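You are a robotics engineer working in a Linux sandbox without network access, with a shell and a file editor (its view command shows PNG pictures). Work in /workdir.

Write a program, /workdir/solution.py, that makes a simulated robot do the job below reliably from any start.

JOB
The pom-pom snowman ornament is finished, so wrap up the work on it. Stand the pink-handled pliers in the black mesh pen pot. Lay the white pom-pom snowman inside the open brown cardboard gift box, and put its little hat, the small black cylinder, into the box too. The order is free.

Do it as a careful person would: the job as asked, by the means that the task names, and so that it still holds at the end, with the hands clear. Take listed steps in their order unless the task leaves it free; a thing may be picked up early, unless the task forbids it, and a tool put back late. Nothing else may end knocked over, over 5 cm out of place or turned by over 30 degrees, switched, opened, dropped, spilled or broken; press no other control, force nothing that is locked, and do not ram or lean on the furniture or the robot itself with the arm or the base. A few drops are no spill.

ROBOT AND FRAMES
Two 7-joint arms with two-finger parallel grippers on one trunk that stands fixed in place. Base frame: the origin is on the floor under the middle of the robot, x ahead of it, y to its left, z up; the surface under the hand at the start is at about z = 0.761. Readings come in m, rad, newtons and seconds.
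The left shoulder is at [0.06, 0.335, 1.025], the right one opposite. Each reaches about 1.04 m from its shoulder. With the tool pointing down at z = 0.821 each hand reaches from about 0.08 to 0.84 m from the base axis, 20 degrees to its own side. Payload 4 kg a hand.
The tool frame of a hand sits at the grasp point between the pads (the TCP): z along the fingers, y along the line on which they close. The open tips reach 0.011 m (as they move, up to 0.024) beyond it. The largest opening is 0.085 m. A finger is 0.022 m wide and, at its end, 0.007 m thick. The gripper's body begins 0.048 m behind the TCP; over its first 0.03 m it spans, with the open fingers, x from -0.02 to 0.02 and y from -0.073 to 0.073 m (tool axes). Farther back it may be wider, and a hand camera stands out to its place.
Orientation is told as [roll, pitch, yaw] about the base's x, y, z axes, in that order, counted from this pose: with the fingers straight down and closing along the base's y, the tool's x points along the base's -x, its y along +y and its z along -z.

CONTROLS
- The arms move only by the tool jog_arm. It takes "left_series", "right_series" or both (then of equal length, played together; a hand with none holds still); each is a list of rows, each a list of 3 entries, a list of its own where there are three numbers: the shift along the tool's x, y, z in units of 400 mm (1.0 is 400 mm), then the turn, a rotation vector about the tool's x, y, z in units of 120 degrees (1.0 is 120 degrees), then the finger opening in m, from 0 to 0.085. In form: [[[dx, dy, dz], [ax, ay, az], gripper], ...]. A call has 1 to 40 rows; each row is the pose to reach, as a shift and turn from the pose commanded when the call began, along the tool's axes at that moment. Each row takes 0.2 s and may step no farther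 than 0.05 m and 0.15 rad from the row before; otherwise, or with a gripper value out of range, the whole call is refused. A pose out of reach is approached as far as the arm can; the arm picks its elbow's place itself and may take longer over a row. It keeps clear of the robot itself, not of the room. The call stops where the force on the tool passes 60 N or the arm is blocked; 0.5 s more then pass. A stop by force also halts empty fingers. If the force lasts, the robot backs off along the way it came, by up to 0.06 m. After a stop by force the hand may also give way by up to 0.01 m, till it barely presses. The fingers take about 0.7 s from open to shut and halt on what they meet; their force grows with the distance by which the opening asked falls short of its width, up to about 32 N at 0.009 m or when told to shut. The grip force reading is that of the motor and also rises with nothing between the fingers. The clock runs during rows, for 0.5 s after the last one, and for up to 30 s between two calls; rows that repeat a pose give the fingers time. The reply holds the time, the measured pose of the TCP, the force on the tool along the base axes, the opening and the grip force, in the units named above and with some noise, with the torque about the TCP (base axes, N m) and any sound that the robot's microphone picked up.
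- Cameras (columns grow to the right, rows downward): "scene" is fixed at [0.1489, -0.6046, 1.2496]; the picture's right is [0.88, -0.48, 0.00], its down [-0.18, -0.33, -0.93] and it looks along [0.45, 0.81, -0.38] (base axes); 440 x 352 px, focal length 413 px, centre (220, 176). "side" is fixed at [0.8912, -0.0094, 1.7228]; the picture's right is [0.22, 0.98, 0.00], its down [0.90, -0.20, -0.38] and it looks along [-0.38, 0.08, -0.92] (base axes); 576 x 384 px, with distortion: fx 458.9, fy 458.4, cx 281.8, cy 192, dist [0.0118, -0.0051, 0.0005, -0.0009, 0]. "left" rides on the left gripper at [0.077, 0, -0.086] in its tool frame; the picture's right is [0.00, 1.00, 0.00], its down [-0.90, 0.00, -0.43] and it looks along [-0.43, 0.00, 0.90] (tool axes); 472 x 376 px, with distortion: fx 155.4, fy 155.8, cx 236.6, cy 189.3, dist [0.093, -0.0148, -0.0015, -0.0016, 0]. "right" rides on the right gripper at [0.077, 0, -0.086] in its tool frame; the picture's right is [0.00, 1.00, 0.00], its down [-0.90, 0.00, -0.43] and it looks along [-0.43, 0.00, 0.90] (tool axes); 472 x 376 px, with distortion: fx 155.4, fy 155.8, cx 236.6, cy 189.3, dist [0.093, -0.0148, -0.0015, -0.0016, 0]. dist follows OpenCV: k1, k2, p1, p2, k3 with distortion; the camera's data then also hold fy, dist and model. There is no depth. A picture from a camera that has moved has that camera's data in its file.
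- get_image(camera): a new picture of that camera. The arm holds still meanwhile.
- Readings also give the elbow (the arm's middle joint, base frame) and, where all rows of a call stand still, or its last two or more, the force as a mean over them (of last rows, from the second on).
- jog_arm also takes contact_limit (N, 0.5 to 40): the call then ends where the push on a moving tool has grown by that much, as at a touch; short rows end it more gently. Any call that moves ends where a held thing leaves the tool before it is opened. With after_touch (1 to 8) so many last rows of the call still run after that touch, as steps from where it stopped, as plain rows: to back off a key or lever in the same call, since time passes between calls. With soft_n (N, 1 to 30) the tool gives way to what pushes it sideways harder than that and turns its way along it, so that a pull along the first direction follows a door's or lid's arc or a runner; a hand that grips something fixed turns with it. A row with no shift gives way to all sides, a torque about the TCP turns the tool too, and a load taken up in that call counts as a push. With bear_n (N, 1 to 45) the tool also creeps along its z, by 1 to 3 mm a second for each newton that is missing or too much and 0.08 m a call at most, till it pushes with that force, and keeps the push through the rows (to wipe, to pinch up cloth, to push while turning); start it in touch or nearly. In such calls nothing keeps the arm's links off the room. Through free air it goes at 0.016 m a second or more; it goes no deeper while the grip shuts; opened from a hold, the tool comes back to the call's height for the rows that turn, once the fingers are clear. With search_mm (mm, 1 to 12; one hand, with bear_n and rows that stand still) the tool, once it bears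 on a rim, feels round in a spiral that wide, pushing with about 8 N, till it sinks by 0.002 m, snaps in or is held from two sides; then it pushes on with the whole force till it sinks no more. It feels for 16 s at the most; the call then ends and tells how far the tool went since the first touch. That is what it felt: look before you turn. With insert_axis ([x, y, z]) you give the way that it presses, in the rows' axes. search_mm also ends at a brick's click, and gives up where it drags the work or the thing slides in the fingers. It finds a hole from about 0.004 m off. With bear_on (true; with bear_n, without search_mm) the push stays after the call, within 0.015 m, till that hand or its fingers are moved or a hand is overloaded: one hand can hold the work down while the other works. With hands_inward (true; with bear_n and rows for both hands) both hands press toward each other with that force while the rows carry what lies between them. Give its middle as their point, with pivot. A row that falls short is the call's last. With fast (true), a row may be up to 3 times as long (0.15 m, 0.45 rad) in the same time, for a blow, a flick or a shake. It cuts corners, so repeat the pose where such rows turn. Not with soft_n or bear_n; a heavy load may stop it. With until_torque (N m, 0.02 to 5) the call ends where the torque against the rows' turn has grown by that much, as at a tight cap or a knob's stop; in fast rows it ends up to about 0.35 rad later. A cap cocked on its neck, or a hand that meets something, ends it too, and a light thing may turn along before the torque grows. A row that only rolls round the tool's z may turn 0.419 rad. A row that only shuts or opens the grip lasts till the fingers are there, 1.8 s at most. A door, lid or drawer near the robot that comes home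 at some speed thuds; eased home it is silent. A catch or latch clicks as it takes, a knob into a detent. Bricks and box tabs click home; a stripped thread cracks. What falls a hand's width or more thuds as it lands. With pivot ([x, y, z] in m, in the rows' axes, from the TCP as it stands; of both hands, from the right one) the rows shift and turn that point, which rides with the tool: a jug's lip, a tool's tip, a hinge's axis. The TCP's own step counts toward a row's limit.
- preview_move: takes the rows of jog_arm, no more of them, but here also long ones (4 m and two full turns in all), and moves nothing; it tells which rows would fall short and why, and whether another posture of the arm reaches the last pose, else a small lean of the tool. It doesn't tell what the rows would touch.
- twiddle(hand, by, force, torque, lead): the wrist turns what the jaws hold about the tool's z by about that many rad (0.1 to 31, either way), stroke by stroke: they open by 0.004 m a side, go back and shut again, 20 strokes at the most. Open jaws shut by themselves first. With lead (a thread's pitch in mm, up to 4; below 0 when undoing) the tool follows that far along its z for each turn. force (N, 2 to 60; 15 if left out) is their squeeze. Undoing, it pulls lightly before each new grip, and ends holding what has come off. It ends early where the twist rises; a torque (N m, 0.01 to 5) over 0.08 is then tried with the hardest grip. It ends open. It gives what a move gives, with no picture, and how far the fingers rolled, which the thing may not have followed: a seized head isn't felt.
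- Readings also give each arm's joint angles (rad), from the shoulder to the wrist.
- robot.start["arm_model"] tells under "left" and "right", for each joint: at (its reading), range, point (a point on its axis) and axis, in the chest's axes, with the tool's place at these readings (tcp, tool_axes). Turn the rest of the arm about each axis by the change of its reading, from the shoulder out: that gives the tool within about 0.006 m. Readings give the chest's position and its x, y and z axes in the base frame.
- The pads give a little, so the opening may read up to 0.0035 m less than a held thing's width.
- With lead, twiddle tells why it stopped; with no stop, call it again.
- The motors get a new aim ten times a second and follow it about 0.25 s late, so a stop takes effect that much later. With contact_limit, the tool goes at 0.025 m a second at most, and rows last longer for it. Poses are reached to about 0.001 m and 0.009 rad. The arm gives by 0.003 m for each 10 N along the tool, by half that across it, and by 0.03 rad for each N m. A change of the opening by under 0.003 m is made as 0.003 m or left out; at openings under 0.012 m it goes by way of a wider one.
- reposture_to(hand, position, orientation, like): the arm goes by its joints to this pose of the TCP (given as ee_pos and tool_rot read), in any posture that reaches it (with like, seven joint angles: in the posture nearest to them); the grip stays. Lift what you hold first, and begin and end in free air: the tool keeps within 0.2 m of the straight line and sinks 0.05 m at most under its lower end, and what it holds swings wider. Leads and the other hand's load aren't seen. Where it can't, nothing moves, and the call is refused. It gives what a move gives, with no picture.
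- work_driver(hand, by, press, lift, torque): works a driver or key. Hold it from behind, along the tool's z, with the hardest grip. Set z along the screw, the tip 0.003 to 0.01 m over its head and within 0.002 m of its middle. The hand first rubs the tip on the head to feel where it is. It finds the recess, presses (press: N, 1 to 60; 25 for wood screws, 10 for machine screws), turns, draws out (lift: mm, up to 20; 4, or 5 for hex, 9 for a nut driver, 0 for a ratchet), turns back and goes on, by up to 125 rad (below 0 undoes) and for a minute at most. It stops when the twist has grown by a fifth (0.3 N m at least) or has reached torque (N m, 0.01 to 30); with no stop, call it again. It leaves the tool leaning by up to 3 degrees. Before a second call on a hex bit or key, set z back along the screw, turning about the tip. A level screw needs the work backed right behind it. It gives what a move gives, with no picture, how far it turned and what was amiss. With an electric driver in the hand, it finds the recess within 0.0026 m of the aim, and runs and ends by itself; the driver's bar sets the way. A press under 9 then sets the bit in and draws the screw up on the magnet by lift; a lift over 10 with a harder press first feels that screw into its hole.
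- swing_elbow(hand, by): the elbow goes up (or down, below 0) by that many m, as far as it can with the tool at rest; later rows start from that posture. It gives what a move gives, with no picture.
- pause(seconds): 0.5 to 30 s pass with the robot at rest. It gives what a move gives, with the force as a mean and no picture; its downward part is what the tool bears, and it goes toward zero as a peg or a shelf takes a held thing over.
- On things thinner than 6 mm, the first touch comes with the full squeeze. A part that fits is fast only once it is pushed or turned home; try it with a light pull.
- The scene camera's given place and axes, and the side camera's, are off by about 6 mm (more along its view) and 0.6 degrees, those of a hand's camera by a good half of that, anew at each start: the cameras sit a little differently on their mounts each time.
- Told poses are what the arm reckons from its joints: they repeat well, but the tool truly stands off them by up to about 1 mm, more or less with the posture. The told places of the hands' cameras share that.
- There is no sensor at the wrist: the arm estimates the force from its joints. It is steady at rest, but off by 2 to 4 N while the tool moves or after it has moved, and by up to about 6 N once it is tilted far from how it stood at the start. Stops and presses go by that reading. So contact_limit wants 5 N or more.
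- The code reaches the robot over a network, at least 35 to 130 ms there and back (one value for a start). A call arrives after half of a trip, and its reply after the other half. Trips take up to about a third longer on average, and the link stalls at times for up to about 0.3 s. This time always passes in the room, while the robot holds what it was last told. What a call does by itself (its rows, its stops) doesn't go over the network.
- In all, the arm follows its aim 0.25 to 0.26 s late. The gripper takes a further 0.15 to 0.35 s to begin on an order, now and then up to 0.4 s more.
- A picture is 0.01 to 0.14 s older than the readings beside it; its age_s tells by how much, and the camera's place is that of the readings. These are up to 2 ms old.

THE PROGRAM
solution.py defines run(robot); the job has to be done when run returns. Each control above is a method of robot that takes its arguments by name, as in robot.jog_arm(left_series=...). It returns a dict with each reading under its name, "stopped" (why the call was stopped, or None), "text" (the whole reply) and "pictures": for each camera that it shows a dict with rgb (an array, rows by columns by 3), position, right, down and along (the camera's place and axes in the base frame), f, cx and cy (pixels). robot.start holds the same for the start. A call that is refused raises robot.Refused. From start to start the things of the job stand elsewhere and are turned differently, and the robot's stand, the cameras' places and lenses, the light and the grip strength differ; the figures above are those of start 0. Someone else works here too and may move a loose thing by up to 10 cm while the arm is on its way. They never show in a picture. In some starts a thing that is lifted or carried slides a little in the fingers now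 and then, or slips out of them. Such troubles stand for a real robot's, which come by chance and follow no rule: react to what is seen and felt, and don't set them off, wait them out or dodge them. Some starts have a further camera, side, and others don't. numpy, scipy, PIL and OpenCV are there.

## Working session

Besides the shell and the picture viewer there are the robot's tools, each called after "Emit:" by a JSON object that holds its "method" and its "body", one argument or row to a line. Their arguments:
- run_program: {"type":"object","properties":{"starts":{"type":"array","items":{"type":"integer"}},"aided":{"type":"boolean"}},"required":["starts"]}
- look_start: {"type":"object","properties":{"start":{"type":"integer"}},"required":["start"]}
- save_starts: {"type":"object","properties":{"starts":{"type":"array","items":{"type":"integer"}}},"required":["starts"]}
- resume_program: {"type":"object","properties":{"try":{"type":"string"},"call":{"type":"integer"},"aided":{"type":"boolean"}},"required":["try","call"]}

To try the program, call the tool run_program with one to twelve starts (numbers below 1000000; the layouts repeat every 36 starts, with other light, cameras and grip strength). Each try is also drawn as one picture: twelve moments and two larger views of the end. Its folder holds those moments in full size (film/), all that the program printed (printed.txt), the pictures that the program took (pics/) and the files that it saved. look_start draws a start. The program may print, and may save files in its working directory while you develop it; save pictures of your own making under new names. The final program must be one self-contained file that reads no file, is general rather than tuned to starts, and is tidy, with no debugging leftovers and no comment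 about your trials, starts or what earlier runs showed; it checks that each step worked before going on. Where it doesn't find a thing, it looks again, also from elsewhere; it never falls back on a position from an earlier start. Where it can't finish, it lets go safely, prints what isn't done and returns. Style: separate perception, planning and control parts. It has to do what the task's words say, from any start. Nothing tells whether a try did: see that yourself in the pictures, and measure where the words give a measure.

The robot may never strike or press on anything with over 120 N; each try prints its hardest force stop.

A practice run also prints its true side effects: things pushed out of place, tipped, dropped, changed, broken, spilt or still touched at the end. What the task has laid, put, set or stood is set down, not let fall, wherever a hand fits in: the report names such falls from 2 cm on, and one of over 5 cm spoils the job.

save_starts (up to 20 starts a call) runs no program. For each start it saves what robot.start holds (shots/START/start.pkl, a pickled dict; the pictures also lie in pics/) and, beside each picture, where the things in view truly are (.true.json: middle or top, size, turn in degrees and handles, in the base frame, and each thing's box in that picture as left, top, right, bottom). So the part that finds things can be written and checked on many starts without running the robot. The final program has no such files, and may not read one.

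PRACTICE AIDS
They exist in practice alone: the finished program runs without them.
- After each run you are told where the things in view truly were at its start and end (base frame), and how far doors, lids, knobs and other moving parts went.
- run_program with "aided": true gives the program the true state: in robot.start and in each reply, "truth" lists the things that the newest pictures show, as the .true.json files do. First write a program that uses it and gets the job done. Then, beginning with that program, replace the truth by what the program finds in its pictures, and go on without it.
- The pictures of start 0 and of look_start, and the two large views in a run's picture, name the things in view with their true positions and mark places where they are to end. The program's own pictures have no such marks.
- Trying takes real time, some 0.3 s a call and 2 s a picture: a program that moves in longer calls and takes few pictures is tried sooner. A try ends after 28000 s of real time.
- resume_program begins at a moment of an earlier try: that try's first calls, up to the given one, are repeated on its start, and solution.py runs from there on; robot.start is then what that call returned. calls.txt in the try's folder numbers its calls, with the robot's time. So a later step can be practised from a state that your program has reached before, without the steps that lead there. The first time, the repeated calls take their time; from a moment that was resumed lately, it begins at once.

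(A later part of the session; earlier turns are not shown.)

```bash
cd /workdir && cat src/40_control.py src/50_job.py
```

```text
# ======================================================================================
# Control
# ======================================================================================

class Setback(Exception):
    """A step did not go as planned; the scene has to be looked at anew."""


class DeadEnd(Setback):
    """The same step cannot simply be tried again."""


class Rig:
    """The robot, its two arms and its latest readings."""

    def __init__(self, robot):
        self.robot, self.readings = robot, robot.start
        self.arms = {side: Arm(self, side) for side in SIDES}
        self.fixed_cameras = [name for name in robot.start["pictures"] if name not in SIDES]

    def call(self, control, **arguments):
        try:
            reply = getattr(self.robot, control)(**arguments)
        except self.robot.Refused as refusal:
            raise Setback(f"{control} was refused ({refusal})") from refusal
        if "left_ee_pos" in reply:
            self.readings = reply
        return reply

    def picture(self, camera):
        return self.call("get_image", camera=camera)["pictures"][camera]


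class Arm:
    """Motions of one arm and its gripper."""

    ROWS_A_CALL = 40
    TOUCH_FORCE = 6.0
    HOLD_FORCE = 0.8

    def __init__(self, rig, side):
        self.rig, self.side = rig, side
        self.model = Kinematics(rig.readings, side)
        self.opening = FULL_OPENING

    def read(self, name):
        return self.rig.readings[f"{self.side}_{name}"]

    @property
    def pose(self):
        return tool_pose(self.rig.readings, self.side)

    def _series(self, path):
        inverse = np.linalg.inv(self.pose)
        steps = [inverse @ pose for pose in path]
        return {self.side + "_series": [
            [(step[:3, 3] / 0.4).tolist(), (turn_vector(step[:3, :3]) / (120 * DEG)).tolist(),
             float(self.opening)] for step in steps]}

    def _follow(self, path, **options):
        """Runs along closely spaced poses; tells why it stopped early, if it did."""
        while path:
            here = self.pose
            leg = list(itertools.takewhile(lambda pose: gap_between(here, pose)[1] < 3.0,
                                           path[:self.ROWS_A_CALL]))
            if not leg:
                return "the hand is far from its path"
            stopped = self.rig.call("jog_arm", **self._series(leg), **options)["stopped"]
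            if stopped:
                return stopped
            path = path[len(leg):]
        return None

    def _line(self, goal, step):
        start = self.pose
        distance, angle = gap_between(start, goal)
        swing = turn_vector(start[:3, :3].T @ goal[:3, :3])
        count = int(max(1, np.ceil(distance / step), np.ceil(angle / (3 * step))))
        return [frame(start[:3, 3] + t * (goal[:3, 3] - start[:3, 3]), start[:3, :3] @ turn(t * swing))
                for t in np.arange(1, count + 1) / count]

    def _arc(self, goal, joints, outline, step):
        """The way on which all joints turn evenly, with hand and load kept from sagging."""
        start, now = self.pose, np.array(self.read("joint angles"))
        shares = np.linspace(0, 1, 201)
        poses = [self.model.chain(now + t * (joints - now))[0] for t in shares]
        first, last = start[:3, 3] - poses[0][:3, 3], goal[:3, 3] - poses[-1][:3, 3]
        floor = min(lowest(start, outline), lowest(goal, outline))
        poses = [over(self.model, shifted(pose, first + t * (last - first)), outline, floor)
                 for t, pose in zip(shares, poses)]
        gaps = np.array([gap_between(a, b) for a, b in zip(poses, poses[1:])])
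        progress = np.cumsum(np.maximum(gaps[:, 0] / step, gaps[:, 1] / (3 * step)))
        marks = np.linspace(0, progress[-1], int(np.ceil(progress[-1])) + 1)[1:-1]
        return [poses[i] for i in np.searchsorted(progress, marks) + 1] + [goal]

    def near(self, goal, distance=0.006, angle=2 * DEG):
        off, turned = gap_between(self.pose, goal)
        return off < distance and turned < angle

    def move(self, goal, step=0.03):
        """A straight move through free air."""
        stopped = self._follow(self._line(goal, step))
        if stopped or not self.near(goal):
            raise Setback(f"the {self.side} hand did not get through ({stopped or 'out of reach'})")

    def feel(self, goal):
        """A slow straight move that ends at a touch; tells how far short of the goal it ended."""
        self._follow(self._line(goal, 0.02), contact_limit=self.TOUCH_FORCE)
        return gap_between(self.pose, goal)[0]

    def travel(self, goal, outline, step=0.04):
        """A long move through free air, to the arm's usual posture for the goal."""
        joints = self.model.solve(goal)
        if joints is None:
            raise Setback(f"the {self.side} arm cannot reach its goal")
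        stopped = self._follow(self._arc(goal, joints, outline, step))
        if stopped or not self.near(goal):
            raise Setback(f"the {self.side} hand did not get through ({stopped or 'out of reach'})")

    def grip(self, opening):
        self.opening = opening
        self._follow([self.pose])

    def holds(self, widths):
        """Whether the fingers press on something about this wide."""
        return self.read("grasp_force") > self.HOLD_FORCE and widths[0] < self.read("grip_width") < widths[1]



# ======================================================================================
# The job
# ======================================================================================

class Job:
    """Stows the things one after the other, checks each step, and begins it anew after a setback."""

    ATTEMPTS = 9
    MIDDLE = np.array([0.65, 0.10, TABLE_Z])    # of the part of the table that the arms reach

    def __init__(self, robot):
        self.rig = Rig(robot)
        self.scene = Scene(robot.start["pictures"], {side: arm.model for side, arm in self.rig.arms.items()})
        self.scene.add(robot.start["pictures"], robot.start)
        self.arm = None         # the arm at work
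        self.parked = set()
        self.grasp = None       # how the load was taken
        self.origin = None      # the tool pose at which it was taken

    # ---- moving about ----

    @property
    def centre(self):
        return self.scene.poses["box"][:3, 3] if "box" in self.scene.poses else self.MIDDLE

    def outline(self, arm):
        """Points of a hand and its load in the tool frame."""
        points, load = hand_points(arm.opening, 0.012), self.scene.load
        if load and load.side == arm.side:
            points = np.r_[points, carry(load.in_hand, KINDS[load.name].points)]
        return points

    def over(self, tool, height=SAFE_Z):
        return over(self.arm.model, tool, self.outline(self.arm), height)

    def rise(self):
        """Lifts the hand at work straight up, clear of everything."""
        goal = self.over(self.arm.pose)
        if goal[2, 3] > self.arm.pose[2, 3] + 0.004:
            self.arm.move(goal, step=0.02)

    def travel(self, goal):
        self.rise()
        self.arm.travel(goal, self.outline(self.arm))

    def use(self, side):
        """Puts one arm to work and parks the other."""
        for other in set(SIDES) - {side} - self.parked:
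            self.arm = self.rig.arms[other]
            self.travel(park_pose(self.arm.model, self.centre))
            self.parked.add(other)
        self.arm = self.rig.arms[side]
        self.parked.discard(side)

    # ---- looking ----

    def look(self, everywhere=False):
        """Looks with the hand at work, and with the fixed cameras too; gives the things that have moved."""
        cameras = [self.arm.side] + (self.rig.fixed_cameras if everywhere else [])
        views = self.scene.add({camera: self.rig.picture(camera) for camera in cameras}, self.rig.readings)
        return self.scene.review(views)

    def check(self, name=None, everywhere=False):
        """Looks whether a thing is still in its place, and feels whether the load is still in the hand."""
        if name in self.look(everywhere):
            raise Setback(f"the {name} is no longer where it was")
        load = self.scene.load
        if load and not self.arm.holds(self.grasp.grip.widths):
            raise Setback(f"the fingers no longer hold the {load.name} as they did")

    def sides_near(self, place, distance=0.85):
        distances = {side: np.linalg.norm((place - arm.model.shoulder)[:2]) for side, arm in self.rig.arms.items()}
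        return [side for side in SIDES if distances[side] <= max(distance, min(distances.values()))]

    def look_from(self, side, viewpoint, everywhere=False):
        """Takes a look from a viewpoint, or from as near to it as the hand gets."""
        try:
            self.use(side)
            self.travel(self.over(viewpoint))
        except Setback:
            if self.scene.load:
                raise
        self.look(everywhere)

    def survey(self):
        self.scene.search("box")
        for side in self.sides_near(self.centre):
            first, second = survey_poses(self.scene.models[side], self.centre)
            self.look_from(side, first)
            self.look_from(side, second, everywhere=True)
        for name in KINDS:
            self.scene.search(name)

    def viewpoints(self, name):
        """Ever more places from which to look for a thing, with the hand to use."""
        last_place = self.scene.last_places.get(name, self.centre)
        for place in [last_place] + [self.MIDDLE + [0, y, 0] for y in (0.0, -0.3, 0.3, 0.6)]:
            near = self.sides_near(place, 0.75)
            side = self.arm.side if self.scene.load or self.arm.side in near else near[0]
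            model = self.scene.models[side]
            close = list(close_viewpoints(model, place)) if place is last_place else []
            for viewpoint in close + survey_poses(model, place):
                yield side, viewpoint

    def locate(self, *names):
        """Makes sure that the poses of some things are known."""
        viewpoints = {name: self.viewpoints(name) for name in names}
        while missing := [name for name in names if name not in self.scene.poses and not self.scene.search(name)]:
            side, viewpoint = next(viewpoints[missing[0]], (None, None))
            if side is None:
                raise DeadEnd(f"the {missing[0]} was not found")
            self.look_from(side, viewpoint, everywhere=True)

    # ---- picking up ----

    def fetch(self, name):
        """Takes a thing in a way that suits its container; where there is none, it is moved to a better place."""
        scene, container = self.scene, CONTAINERS[name]
        for other in set(KINDS) - set(scene.poses):
            scene.search(other)
        set_downs = SET_DOWNS[container](scene, name)
        if grasp := plan_grasp(scene, name, SIDES, set_downs):
            return self.pick(name, grasp, set_downs)
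        set_downs = TableSetDowns(scene, name)
        if grasp := plan_grasp(scene, name, SIDES, set_downs):
            self.pick(name, grasp, set_downs)
            self.lay_down(set_downs.best(self.arm.model, self.grasp)[1])
            raise Setback("it lay badly and had to be moved first")
        raise DeadEnd(f"no way was found to take it to the {container}")

    def pick(self, name, grasp, set_downs):
        scene = self.scene
        self.use(grasp.side)
        arm = self.arm
        arm.opening = grasp.grip.ready
        self.travel(self.over(grasp.tool(scene.poses[name]), SAFE_Z + 0.04))
        self.check(name)
        if not scene.examine(name):
            raise Setback("what looked like it from afar is something else")
        grasp = plan_grasp(scene, name, [arm.side], set_downs)
        if grasp is None:
            raise Setback("seen from close by, the hand has no room to take it")
        arm.opening = grasp.grip.ready

        def goal():
            return off_the_table(grasp.tool(scene.poses[name]), grasp.grip)

        self.travel(self.over(goal()))
        self.check(name)
        arm.move(raised(goal(), 0.06), step=0.02)
        self.check(name)
        arm.move(raised(goal(), 0.055))
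        if arm.feel(goal()) > 0.005:
            raise Setback(f"the hand met something on its way down to the {name}")
        self.check(name)
        arm.grip(grasp.grip.shut)
        if not arm.holds(grasp.grip.widths):
            arm.grip(grasp.grip.ready)
            scene.forget(name)
            raise Setback(f"the fingers did not close on the {name}")
        self.grasp, self.origin = grasp, arm.pose
        scene.take(name, arm.side, grasp.in_hand)
        self.rise()
        self.check()

    # ---- setting down ----

    def choose_set_down(self):
        """The tool pose for letting go, in the container's frame."""
        load = self.scene.load
        container = CONTAINERS[load.name]
        if load.astray:
            raise Setback(f"the {load.name} does not show between the fingers")
        self.locate(container)
        grasp = Grasp(load.side, self.grasp.grip, load.in_hand)
        tool = SET_DOWNS[container](self.scene, load.name).best(self.arm.model, grasp)[1]
        if tool is None:
            raise DeadEnd(f"no way was found to put the {load.name} into the {container}")
        return np.linalg.inv(self.scene.poses[container]) @ tool

    def place(self):
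        scene, arm, name = self.scene, self.arm, self.scene.load.name
        container = CONTAINERS[name]
        spot = self.choose_set_down()

        def goal():
            return scene.poses[container] @ spot

        self.travel(lookout(arm.model, goal(), self.outline(arm)))
        self.check(container, everywhere=True)
        spot = self.choose_set_down()
        self.travel(self.over(goal()))
        self.check(container, everywhere=container == "pot")
        rim = carry(scene.poses[container], KINDS[container].points)[:, 2].max()
        entry = self.over(goal(), rim + 0.012)
        arm.move(entry, step=0.02)
        self.check(container)
        arm.move(self.over(goal(), rim + 0.010))
        if arm.feel(self.over(goal(), rim - 0.025)) > 0.005:
            raise Setback(f"the {name} met the rim of the {container}")
        self.check(container, everywhere=container == "pot")
        if arm.feel(goal()) > 0.012:
            raise Setback(f"the {name} met something in the {container}")
        self.check(container, everywhere=container == "pot")
        self.let_go(self.grasp.grip.release)
        if container == "pot":
            arm.move(arm.pose @ frame(-0.10 * UP), step=0.015)
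        self.rise()
        self.look(everywhere=True)

    def let_go(self, opening):
        self.arm.grip(opening)
        self.scene.part_with(self.arm.pose)

    def lay_down(self, tool):
        """Sets the load down on the table."""
        self.travel(self.over(tool))
        self.arm.move(raised(tool, 0.05), step=0.02)
        self.arm.feel(tool)
        self.let_go(self.grasp.grip.ready)
        self.rise()

    # ---- the whole ----

    def recover(self, give_back):
        """After a setback: gets the hand clear, and puts back a load that it is not sure of."""
        scene = self.scene
        if scene.load and not self.arm.holds((0, FULL_OPENING)):
            scene.part_with(self.arm.pose)
        self.rise()
        self.look(everywhere=True)
        if scene.load and (give_back or scene.load.astray or not self.arm.holds(self.grasp.grip.widths)):
            self.lay_down(self.origin)
            self.look(everywhere=True)

    def is_stowed(self, name):
        self.locate(CONTAINERS[name], name)
        return self.scene.is_stowed(name)

    def stow(self, name):
        """Gets one thing into its container; tells whether it is there."""
        setbacks = []
        while len(setbacks) < self.ATTEMPTS and sum(isinstance(setback, DeadEnd) for setback in setbacks) < 3:
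            try:
                if setbacks:
                    self.recover(give_back=isinstance(setbacks[-1], DeadEnd))
                if not self.scene.load:
                    if self.is_stowed(name):
                        return True
                    self.fetch(name)
                self.place()
                if self.is_stowed(name):
                    return True
                raise Setback(f"it did not end up in the {CONTAINERS[name]}")
            except Setback as setback:
                print(f"Setback with the {name}: {setback}.")
                setbacks.append(setback)
        self.clear_hand()
        return False

    def clear_hand(self):
        """Leaves the hand empty and clear of everything."""
        for _ in range(3):
            try:
                return self.recover(give_back=True)
            except Setback as setback:
                print(f"Setback while clearing the hand: {setback}.")

    def run(self):
        self.survey()
        stowed = [name for name in CONTAINERS if self.stow(name)]
        still_stowed = [name for name in stowed if self.stow(name)]
        for name, container in CONTAINERS.items():
            print(f"{'Done' if name in still_stowed else 'Not done'}: the {name} into the {container}.")


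def run(robot):
    Job(robot).run()
```

```bash
cd /workdir && cat runs/015_start9/printed.txt | cut -c1-220 | head -60; echo; sed -n 1,200p runs/015_start9/calls.log | cut -c1-200 | head -170
```

```text
Setback with the snowman: the snowman is no longer where it was.
Setback with the snowman: the fingers no longer hold the snowman as they did.
Setback with the snowman: the snowman is no longer where it was.
Setback with the snowman: the snowman is no longer where it was.
Setback with the snowman: the snowman is no longer where it was.
Setback with the snowman: the snowman is no longer where it was.
Setback with the snowman: the snowman is no longer where it was.
Setback with the snowman: the snowman is no longer where it was.
Setback with the snowman: the snowman is no longer where it was.
Setback with the pliers: the pot is no longer where it was.
Setback with the pliers: the pot is no longer where it was.
Setback with the pliers: the pot is no longer where it was.
Setback with the pliers: the left hand did not get through (stopped in row 7 (left hand): the held thing left the tool; the commanded pose is now the measured one).
Done: the hat into the box.
Not done: the snowman into the box.
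Done: the pliers into the pot.
t 656 looks 126 cpu 237

   look 0 ['scene', 'right', 'left', 'side'] 
      search box 4 views ([685, -115, 796], 'tilt', 0, 'agree 0.96', '') true [684, -117, 796]
6 survey/use r 25  [427, -443, 1282] [18, 21, -163] q [-0.7, -0.1, -0.4, 1.3, 0.0, 1.5, 0.6] F [1, -1, -1] w 0.0852 0.0  
8 survey/use r 6  [380, -480, 1340] [0, 35, 156] q [-0.9, -0.2, -0.2, 1.3, -0.2, 1.5, 0.2] F [-1, 0, 0] w 0.0852 0.0  
11 survey l 9  [546, 150, 1050] [-11, 10, 53] q [-0.0, 0.5, -0.4, 1.3, -0.1, 1.3, 1.9] F [1, -1, 1] w 0.0852 0.0  
   look 1 ['left'] 
15 survey l 14  [595, -51, 1020] [0, 35, 145] q [0.6, 0.5, 0.0, 1.5, -0.1, 0.6, 0.1] F [1, 1, 0] w 0.0852 0.0  
   look 2 ['left', 'scene', 'side'] 
20 survey/use l 15  [382, 335, 1341] [0, 35, 180] q [0.3, -0.3, 0.2, 1.3, 0.1, 1.5, -0.1] F [1, 1, 1] w 0.0852 0.1  
25 survey r 20  [577, -296, 1050] [11, 10, -70] q [-0.4, 0.5, -0.6, 1.3, 0.0, 1.3, 1.8] F [0, -1, 0] w 0.0852 0.1  
   look 3 ['right'] 
29 survey r 14  [681, -117, 1020] [0, 35, -161] q [0.3, 0.5, -0.1, 1.5, 0.0, 0.6, -0.0] F [0, 0, 1] w 0.0852 0.0  
   look 4 ['right', 'scene', 'side'] 
      search box 12 views ([684, -116, 796], 'tilt', 0, 'agree 0.97', '') true [684, -117, 796]
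      search pot 12 views ([870, 11, 810], 'tilt', 0, 'agree 0.42', '') true [868, 11, 810]
      search pliers 12 views ([575, 113, 766], 'tilt', 0, 'agree 0.80', '') true [567, 106, 766]
      search snowman 12 views ([815, 199, 787], 'tilt', 0, 'agree 0.54', '') true [536, -151, 784]
      search hat 12 views ([347, -24, 772], 'tilt', 0, 'agree 0.80', '') true [346, -26, 772]
      plan hat ('right', 0.048, [0.1, 4.1, 3.0], 'tilt', 8) 1.7s
43 pick r 10  [345, -26, 942] [0, 8, -120] q [0.5, 0.3, -0.3, 1.9, 0.1, 0.8, 0.1] F [1, -1, 0] w 0.0484 0.2  
   look 5 ['right'] 
      plan hat ('right', 0.048, [0.1, 4.1, 3.0], 'tilt', 8) 1.4s
46 pick r 1  [345, -27, 904] [0, 8, -120] q [0.5, 0.4, -0.3, 2.0, 0.1, 0.7, 0.1] F [0, 0, 0] w 0.0484 0.0  
   look 6 ['right'] 
47 pick r 3  [343, -26, 854] [0, 8, -120] q [0.6, 0.5, -0.3, 2.0, 0.2, 0.6, 0.1] F [-1, 0, 0] w 0.048 0.1  
   look 7 ['right'] 
48 pick r 1  [345, -27, 849] [0, 8, -120] q [0.6, 0.5, -0.3, 2.0, 0.2, 0.5, 0.1] F [0, 0, 0] w 0.0484 0.0  
51 pick r 3 G [344, -27, 794] [0, 8, -120] q [0.6, 0.6, -0.2, 2.1, 0.2, 0.4, 0.0] F [0, 0, 0] w 0.048 0.0  
   look 8 ['right'] 
53 pick r 1  [345, -27, 794] [0, 8, -120] q [0.6, 0.6, -0.2, 2.1, 0.2, 0.3, 0.0] F [-1, 0, 0] w 0.0248 20.6  
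55 pick/rise r 7  [345, -26, 914] [0, 8, -120] q [0.5, 0.3, -0.3, 1.9, 0.1, 0.7, 0.1] F [0, 0, 0] w 0.0248 20.7  
   look 9 ['right'] load hat seen True merit 0.83 slid 0 d[0, 0, 0] [0, 0, 0]
58 place r 10  [704, -112, 934] [6, 11, -132] q [0.2, 0.8, -0.2, 1.0, 0.1, 1.1, 0.4] F [0, 0, -2] w 0.0248 20.6  
   look 10 ['right', 'scene', 'side'] load hat seen True merit 0.82 slid 0 d[0, 0, 0] [0, 0, 0]
61 place r 1  [702, -110, 915] [6, 11, -132] q [0.2, 0.8, -0.2, 1.0, 0.2, 1.1, 0.4] F [0, -1, -1] w 0.0248 20.8  
   look 11 ['right'] load hat seen True merit 0.81 slid 0 d[0, 0, 0] [0, 0, 0]
63 place r 2  [703, -111, 877] [6, 12, -132] q [0.2, 0.9, -0.2, 1.1, 0.2, 0.9, 0.4] F [0, -2, 0] w 0.0248 20.7  
   look 12 ['right'] load hat seen True merit 0.80 slid 0 d[0, 0, 0] [0, 0, 0]
64 place r 1  [702, -109, 874] [6, 11, -132] q [0.3, 0.9, -0.2, 1.1, 0.2, 1.0, 0.4] F [0, 0, 0] w 0.0248 21.3  
66 place r 2 G [703, -111, 840] [6, 11, -132] q [0.3, 0.9, -0.2, 1.1, 0.2, 0.9, 0.4] F [-1, 0, 0] w 0.0248 20.9  
   look 13 ['right'] load hat seen True merit 0.73 slid 0 d[0, 0, 0] [0, 0, 0]
69 place r 3 G [703, -111, 800] [6, 12, -132] q [0.2, 1.0, -0.2, 1.2, 0.2, 0.8, 0.4] F [1, 0, 0] w 0.0248 20.6  
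   look 14 ['right'] load hat seen True merit 0.27 slid 0 d[0, 0, 0] [0, 0, 0]
70 place/let_go r 1  [703, -111, 800] [6, 12, -131] q [0.2, 1.0, -0.2, 1.2, 0.2, 0.8, 0.4] F [2, 0, 0] w 0.032 0.1  
72 place/rise r 6  [702, -110, 910] [6, 12, -131] q [0.2, 0.8, -0.2, 1.1, 0.2, 1.0, 0.4] F [0, 0, -1] w 0.032 0.1  
   look 15 ['right', 'scene', 'side'] 
      search hat 3 views ([706, -113, 776], 'tilt', 0, 'agree 0.60', 'stowed') true [706, -110, 776]
      plan snowman ('left', 0.066, [2.6, 13.0, 30.0], 'tilt', 25) 3.3s
82 pick/use r 18  [378, -477, 1338] [0, 35, 155] q [-0.2, -0.2, 0.1, 1.3, 0.1, 1.5, -0.0] F [0, 0, 0] w 0.032 0.1  
86 pick l 16  [790, 193, 955] [-20, 16, 173] q [0.4, 1.0, 0.2, 0.5, 0.3, 1.4, -0.3] F [2, -1, 0] w 0.0664 0.1  
   look 16 ['left'] 
      plan snowman ('left', 0.066, [2.7, 13.0, 31.0], 'tilt', 25) 3.3s
91 pick l 2  [790, 190, 913] [-20, 16, 174] q [0.4, 1.1, 0.2, 0.6, 0.3, 1.3, -0.3] F [0, 1, 0] w 0.0664 0.0  
   look 17 ['left'] 
93 pick l 3  [793, 191, 862] [-20, 16, 174] q [0.4, 1.1, 0.2, 0.7, 0.3, 1.2, -0.4] F [0, 1, 1] w 0.0664 0.0  
   look 18 ['left'] 
94 pick l 1  [793, 192, 857] [-20, 16, 173] q [0.4, 1.1, 0.2, 0.7, 0.3, 1.1, -0.3] F [2, 1, 0] w 0.0664 0.0  
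97 pick l 3 G [794, 193, 801] [-20, 16, 173] q [0.4, 1.2, 0.2, 0.8, 0.3, 1.0, -0.4] F [0, -1, 1] w 0.0664 0.0  
   look 19 ['left'] 
      UNCONFIRMED snowman sight 0.67 agree -0.00 shift 107
      search snowman 1 views NOT FOUND true [536, -151, 784]
99 recover/rise l 6  [794, 192, 915] [-20, 16, 173] q [0.4, 1.1, 0.2, 0.6, 0.3, 1.3, -0.3] F [1, -1, -1] w 0.0664 0.2  
   look 20 ['left', 'scene', 'side'] 
      search snowman 4 views NOT FOUND true [536, -151, 784]
104 locate l 4  [740, 215, 999] [0, 10, 170] q [0.2, 0.9, -0.1, 0.7, 0.0, 1.4, -0.0] F [0, 1, 0] w 0.0664 0.1  
   look 21 ['left', 'scene', 'side'] 
      search snowman 7 views ([517, -137, 787], 'tilt', 0, 'agree 0.42', '') true [536, -151, 784]
      plan snowman ('right', 0.066, [1.5, 14.6, 22.0], 'tilt', 19) 5.0s
116 pick/use l 14  [381, 334, 1340] [0, 35, 180] q [-0.0, -0.3, 0.0, 1.3, -0.0, 1.5, 0.0] F [-1, 1, 0] w 0.0664 0.1  
121 pick r 15  [505, -151, 948] [-10, 16, 72] q [0.5, 0.6, -0.1, 1.5, 0.4, 1.2, -2.6] F [0, 0, -1] w 0.066 0.1  
   look 22 ['right'] 
      plan snowman ('right', 0.066, [1.3, 11.6, 16.0], 'tilt', 19) 5.5s
132 pick r 26  [501, -157, 909] [-14, 6, -120] q [-0.3, 0.9, -1.1, 1.5, 0.5, 1.2, 0.3] F [-1, -2, 0] w 0.066 0.1  
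134 pick r 4  [511, -158, 908] [-10, 16, -96] q [-0.4, 1.0, -1.2, 1.5, 0.6, 1.2, 0.7] F [0, 0, -1] w 0.066 0.0  
   look 23 ['right'] 
135 pick r 3  [506, -164, 862] [-10, 16, -98] q [-0.5, 1.0, -1.2, 1.6, 0.6, 1.1, 0.7] F [1, 0, -1] w 0.066 0.0  
   look 24 ['right'] 
137 pick r 1  [506, -162, 858] [-10, 16, -100] q [-0.5, 1.0, -1.2, 1.6, 0.6, 1.0, 0.6] F [-1, 1, 2] w 0.066 0.0  
140 pick r 3 G [507, -162, 803] [-10, 16, -100] q [-0.4, 1.1, -1.1, 1.7, 0.7, 0.9, 0.6] F [-1, 0, 3] w 0.0664 0.7  
   look 25 ['right'] 
141 pick r 1  [507, -163, 804] [-10, 16, -101] q [-0.4, 1.1, -1.1, 1.7, 0.7, 0.9, 0.6] F [2, -2, 3] w 0.0216 2.3  
144 pick/rise r 6  [507, -162, 920] [-10, 16, -101] q [-0.5, 0.9, -1.2, 1.5, 0.6, 1.2, 0.7] F [-1, 0, 0] w 0.0212 0.5  
   look 26 ['right'] load snowman seen True merit 0.16 slid 0 d[0, 0, 0] [0, 0, 0]
   look 27 ['right', 'scene', 'side'] 
      search snowman 3 views ([521, -168, 933], 'tilt', 0, 'agree 0.20', '') true [519, -147, 886]
      plan snowman ('left', 0.066, [1.7, 21.4, 28.0], 'tilt', 10) 4.6s
155 pick/use r 18  [381, -480, 1340] [0, 35, 156] q [-1.3, -0.3, -0.5, 1.3, -0.3, 1.5, 0.3] F [-1, 1, 0] w 0.0212 0.8  
159 pick l 18  [524, -146, 948] [-10, 0, 69] q [0.7, 0.9, -0.4, 0.9, 0.4, 1.3, 0.9] F [2, 0, 2] w 0.0664 0.1  
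   look 28 ['left'] 
      UNCONFIRMED snowman sight 0.89 agree -0.00 shift 73
      search snowman 1 views NOT FOUND true [397, -503, 1308]
   look 29 ['left', 'scene', 'side'] 
      search snowman 4 views NOT FOUND true [397, -502, 1308]
166 locate l 10  [468, -110, 1000] [0, 0, 133] q [0.8, 0.8, -0.2, 0.9, 0.1, 1.5, -0.1] F [1, -1, 0] w 0.0664 0.0  
   look 30 ['left', 'scene', 'side'] 
      search snowman 7 views NOT FOUND true [397, -502, 1307]
172 locate l 14  [640, -61, 1000] [-10, 0, 42] q [0.5, 1.0, -0.4, 0.6, 0.3, 1.5, 1.7] F [0, -1, 0] w 0.0664 0.1  
   look 31 ['left', 'scene', 'side'] 
      search snowman 10 views NOT FOUND true [397, -502, 1307]
181 locate l 25  [423, -266, 998] [10, 3, -150] q [1.1, 0.9, 0.1, 0.6, -0.0, 1.5, -1.5] F [1, -1, 2] w 0.0664 0.1  
182 locate l 2  [404, -276, 1001] [10, 0, -137] q [1.1, 0.9, 0.1, 0.6, -0.0, 1.5, -1.8] F [2, -1, 1] w 0.0664 0.0  
   look 32 ['left', 'scene', 'side'] 
      search snowman 13 views NOT FOUND true [397, -502, 1307]
189 locate l 14  [347, 24, 999] [0, 0, 132] q [0.6, 0.3, -0.3, 1.6, 0.1, 1.2, -0.1] F [1, 0, 1] w 0.0664 0.1  
   look 33 ['left', 'scene', 'side'] 
      search snowman 16 views NOT FOUND true [397, -502, 1307]
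195 locate l 10  [588, -242, 998] [-1, 19, 133] q [0.8, 1.1, -0.2, 0.3, 0.2, 1.4, -0.0] F [1, 1, 0] w 0.0664 0.1  
   look 34 ['left', 'scene', 'side'] 
      search snowman 19 views NOT FOUND true [397, -502, 1307]
202 locate l 14  [500, 56, 1048] [-11, 11, 41] q [0.0, 0.5, -0.7, 1.3, 0.1, 1.3, 1.8] F [0, -2, 1] w 0.0664 0.1  
   look 35 ['left', 'scene', 'side'] 
      search snowman 22 views NOT FOUND true [397, -502, 1307]
210 locate l 14  [508, -151, 1019] [0, 35, 133] q [0.7, 0.5, -0.1, 1.5, 0.1, 0.6, -0.1] F [-1, 0, 2] w 0.0664 0.1  
   look 36 ['left', 'scene', 'side'] 
      search snowman 25 views NOT FOUND true [397, -502, 1307]
216 locate l 12  [576, 274, 1051] [-11, 11, 67] q [-0.4, 0.5, -0.5, 1.3, -0.0, 1.3, 1.9] F [-1, -2, 2] w 0.0664 0.1  
   look 37 ['left', 'scene', 'side'] 
      search snowman 28 views ([813, 206, 787], 'tilt', 0, 'agree 0.56', '') true [397, -502, 1307]
      plan snowman ('left', 0.066, [1.2, 11.6, 10.0], 'tilt', 19) 2.8s
225 pick l 17  [789, 196, 946] [-10, 16, -180] q [0.3, 1.0, 0.2, 0.6, 0.1, 1.3, -0.3] F [0, 1, 1] w 0.0664 0.0  
   look 38 ['left'] 
      plan snowman ('left', 0.066, [1.2, 11.6, 10.0], 'tilt', 19) 3.0s
229 pick l 1  [792, 198, 910] [-10, 16, 179] q [0.3, 1.0, 0.2, 0.7, 0.1, 1.2, -0.3] F [0, 1, 1] w 0.0664 0.0  
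   look 39 ['left'] 
231 pick l 3  [791, 197, 861] [-10, 16, 179] q [0.3, 1.1, 0.2, 0.8, 0.1, 1.1, -0.3] F [0, 1, 0] w 0.0664 0.1  
   look 40 ['left'] 
232 pick l 1  [792, 199, 857] [-10, 16, 176] q [0.3, 1.1, 0.1, 0.8, 0.1, 1.1, -0.3] F [0, 0, 0] w 0.0664 0.0  
235 pick l 3 G [793, 198, 802] [-10, 16, 176] q [0.3, 1.1, 0.2, 0.8, 0.1, 1.0, -0.3] F [2, 1, 3] w 0.0664 0.1  
   look 41 ['left'] 
      UNCONFIRMED snowman sight 0.68 agree 0.00 shift 104
      search snowman 1 views NOT FOUND true [397, -502, 1307]
237 recover/rise l 6  [793, 198, 907] [-10, 16, 176] q [0.3, 1.0, 0.1, 0.7, 0.1, 1.2, -0.2] F [1, 0, 0] w 0.0664 0.0  
   look 42 ['left', 'scene', 'side'] 
      search snowman 4 views NOT FOUND true [397, -502, 1307]
241 locate l 3  [739, 220, 1000] [0, 10, 170] q [0.2, 0.9, 0.0, 0.7, -0.0, 1.4, 0.0] F [2, 1, 1] w 0.0664 0.1  
   look 43 ['left', 'scene', 'side'] 
      search snowman 7 views NOT FOUND true [397, -502, 1307]
248 locate l 14  [843, 365, 999] [-29, 0, 80] q [-0.2, 0.9, -0.3, 0.8, 0.2, 1.0, 1.7] F [0, -1, 2] w 0.0664 0.1  
   look 44 ['left', 'scene', 'side'] 
      search snowman 10 views NOT FOUND true [397, -502, 1307]
256 locate l 25  [799, 70, 1001] [29, 6, -110] q [0.5, 0.9, 0.4, 0.8, -0.2, 1.0, -1.5] F [1, 1, 1] w 0.0664 0.0  
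258 locate l 2  [790, 50, 998] [30, 0, -100] q [0.6, 0.9, 0.4, 0.8, -0.3, 1.0, -1.7] F [0, 1, 1] w 0.0664 0.0  
   look 45 ['left', 'scene', 'side'] 
      search snowman 13 views NOT FOUND true [397, -502, 1307]
265 locate l 14  [562, 250, 1001] [0, 0, 170] q [0.2, 0.5, 0.0, 1.3, -0.0, 1.3, 0.0] F [2, 0, 0] w 0.0664 0.0  
   look 46 ['left', 'scene', 'side'] 
      search snowman 16 views NOT FOUND true [397, -502, 1307]
271 locate l 9  [916, 189, 1000] [0, 40, 170] q [0.2, 1.0, 0.0, 0.6, -0.0, 0.8, 0.0] F [0, 2, -1] w 0.0664 0.1  
   look 47 ['left', 'scene', 'side'] 
      search snowman 19 views ([820, 210, 787], 'tilt', 0, 'agree 0.34', '') true [397, -502, 1307]
      plan snowman ('left', 0.066, [2.5, 13.4, 29.0], 'tilt', 25) 3.1s
278 pick l 5  [795, 203, 953] [-20, 16, 167] q [0.4, 1.0, 0.2, 0.7, 0.2, 1.3, -0.1] F [0, 0, 0] w 0.0664 0.1  
   look 48 ['left'] 
      plan snowman ('left', 0.066, [2.5, 13.4, 29.0], 'tilt', 25) 2.8s
282 pick l 1  [795, 202, 917] [-20, 16, 169] q [0.4, 1.0, 0.2, 0.7, 0.2, 1.2, -0.2] F [-1, 0, 1] w 0.0664 0.0  
   look 49 ['left'] 
283 pick l 3  [794, 202, 858] [-20, 16, 169] q [0.4, 1.1, 0.3, 0.8, 0.2, 1.1, -0.2] F [1, 0, -1] w 0.0664 0.1  
   look 50 ['left'] 
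284 pick l 1  [794, 199, 857] [-20, 16, 170] q [0.4, 1.1, 0.3, 0.8, 0.2, 1.1, -0.3] F [1, 0, 0] w 0.0664 0.0  
287 pick l 3 G [794, 200, 802] [-20, 16, 171] q [0.4, 1.1, 0.3, 0.8, 0.2, 1.0, -0.3] F [0, -1, 0] w 0.0664 0.0  
   look 51 ['left'] 
      UNCONFIRMED snowman sight 0.65 agree 0.10 shift 14
      search snowman 1 views NOT FOUND true [397, -502, 1307]
290 recover/rise l 6  [795, 200, 913] [-20, 16, 171] q [0.4, 1.1, 0.3, 0.7, 0.2, 1.2, -0.2] F [1, 0, -1] w 0.0664 0.0  
   look 52 ['left', 'scene', 'side'] 
      search snowman 4 views NOT FOUND true [397, -502, 1307]
294 locate l 4  [741, 220, 1000] [0, 10, 170] q [0.2, 0.9, 0.0, 0.7, -0.0, 1.4, 0.0] F [1, 0, 1] w 0.0664 0.0  
   look 53 ['left', 'scene', 'side'] 
      search snowman 7 views NOT FOUND true [397, -502, 1307]
300 locate l 14  [846, 366, 1000] [-30, 0, 81] q [-0.2, 0.9, -0.3, 0.8, 0.1, 1.0, 1.8] F [1, 1, 0] w 0.0664 0.1  
```

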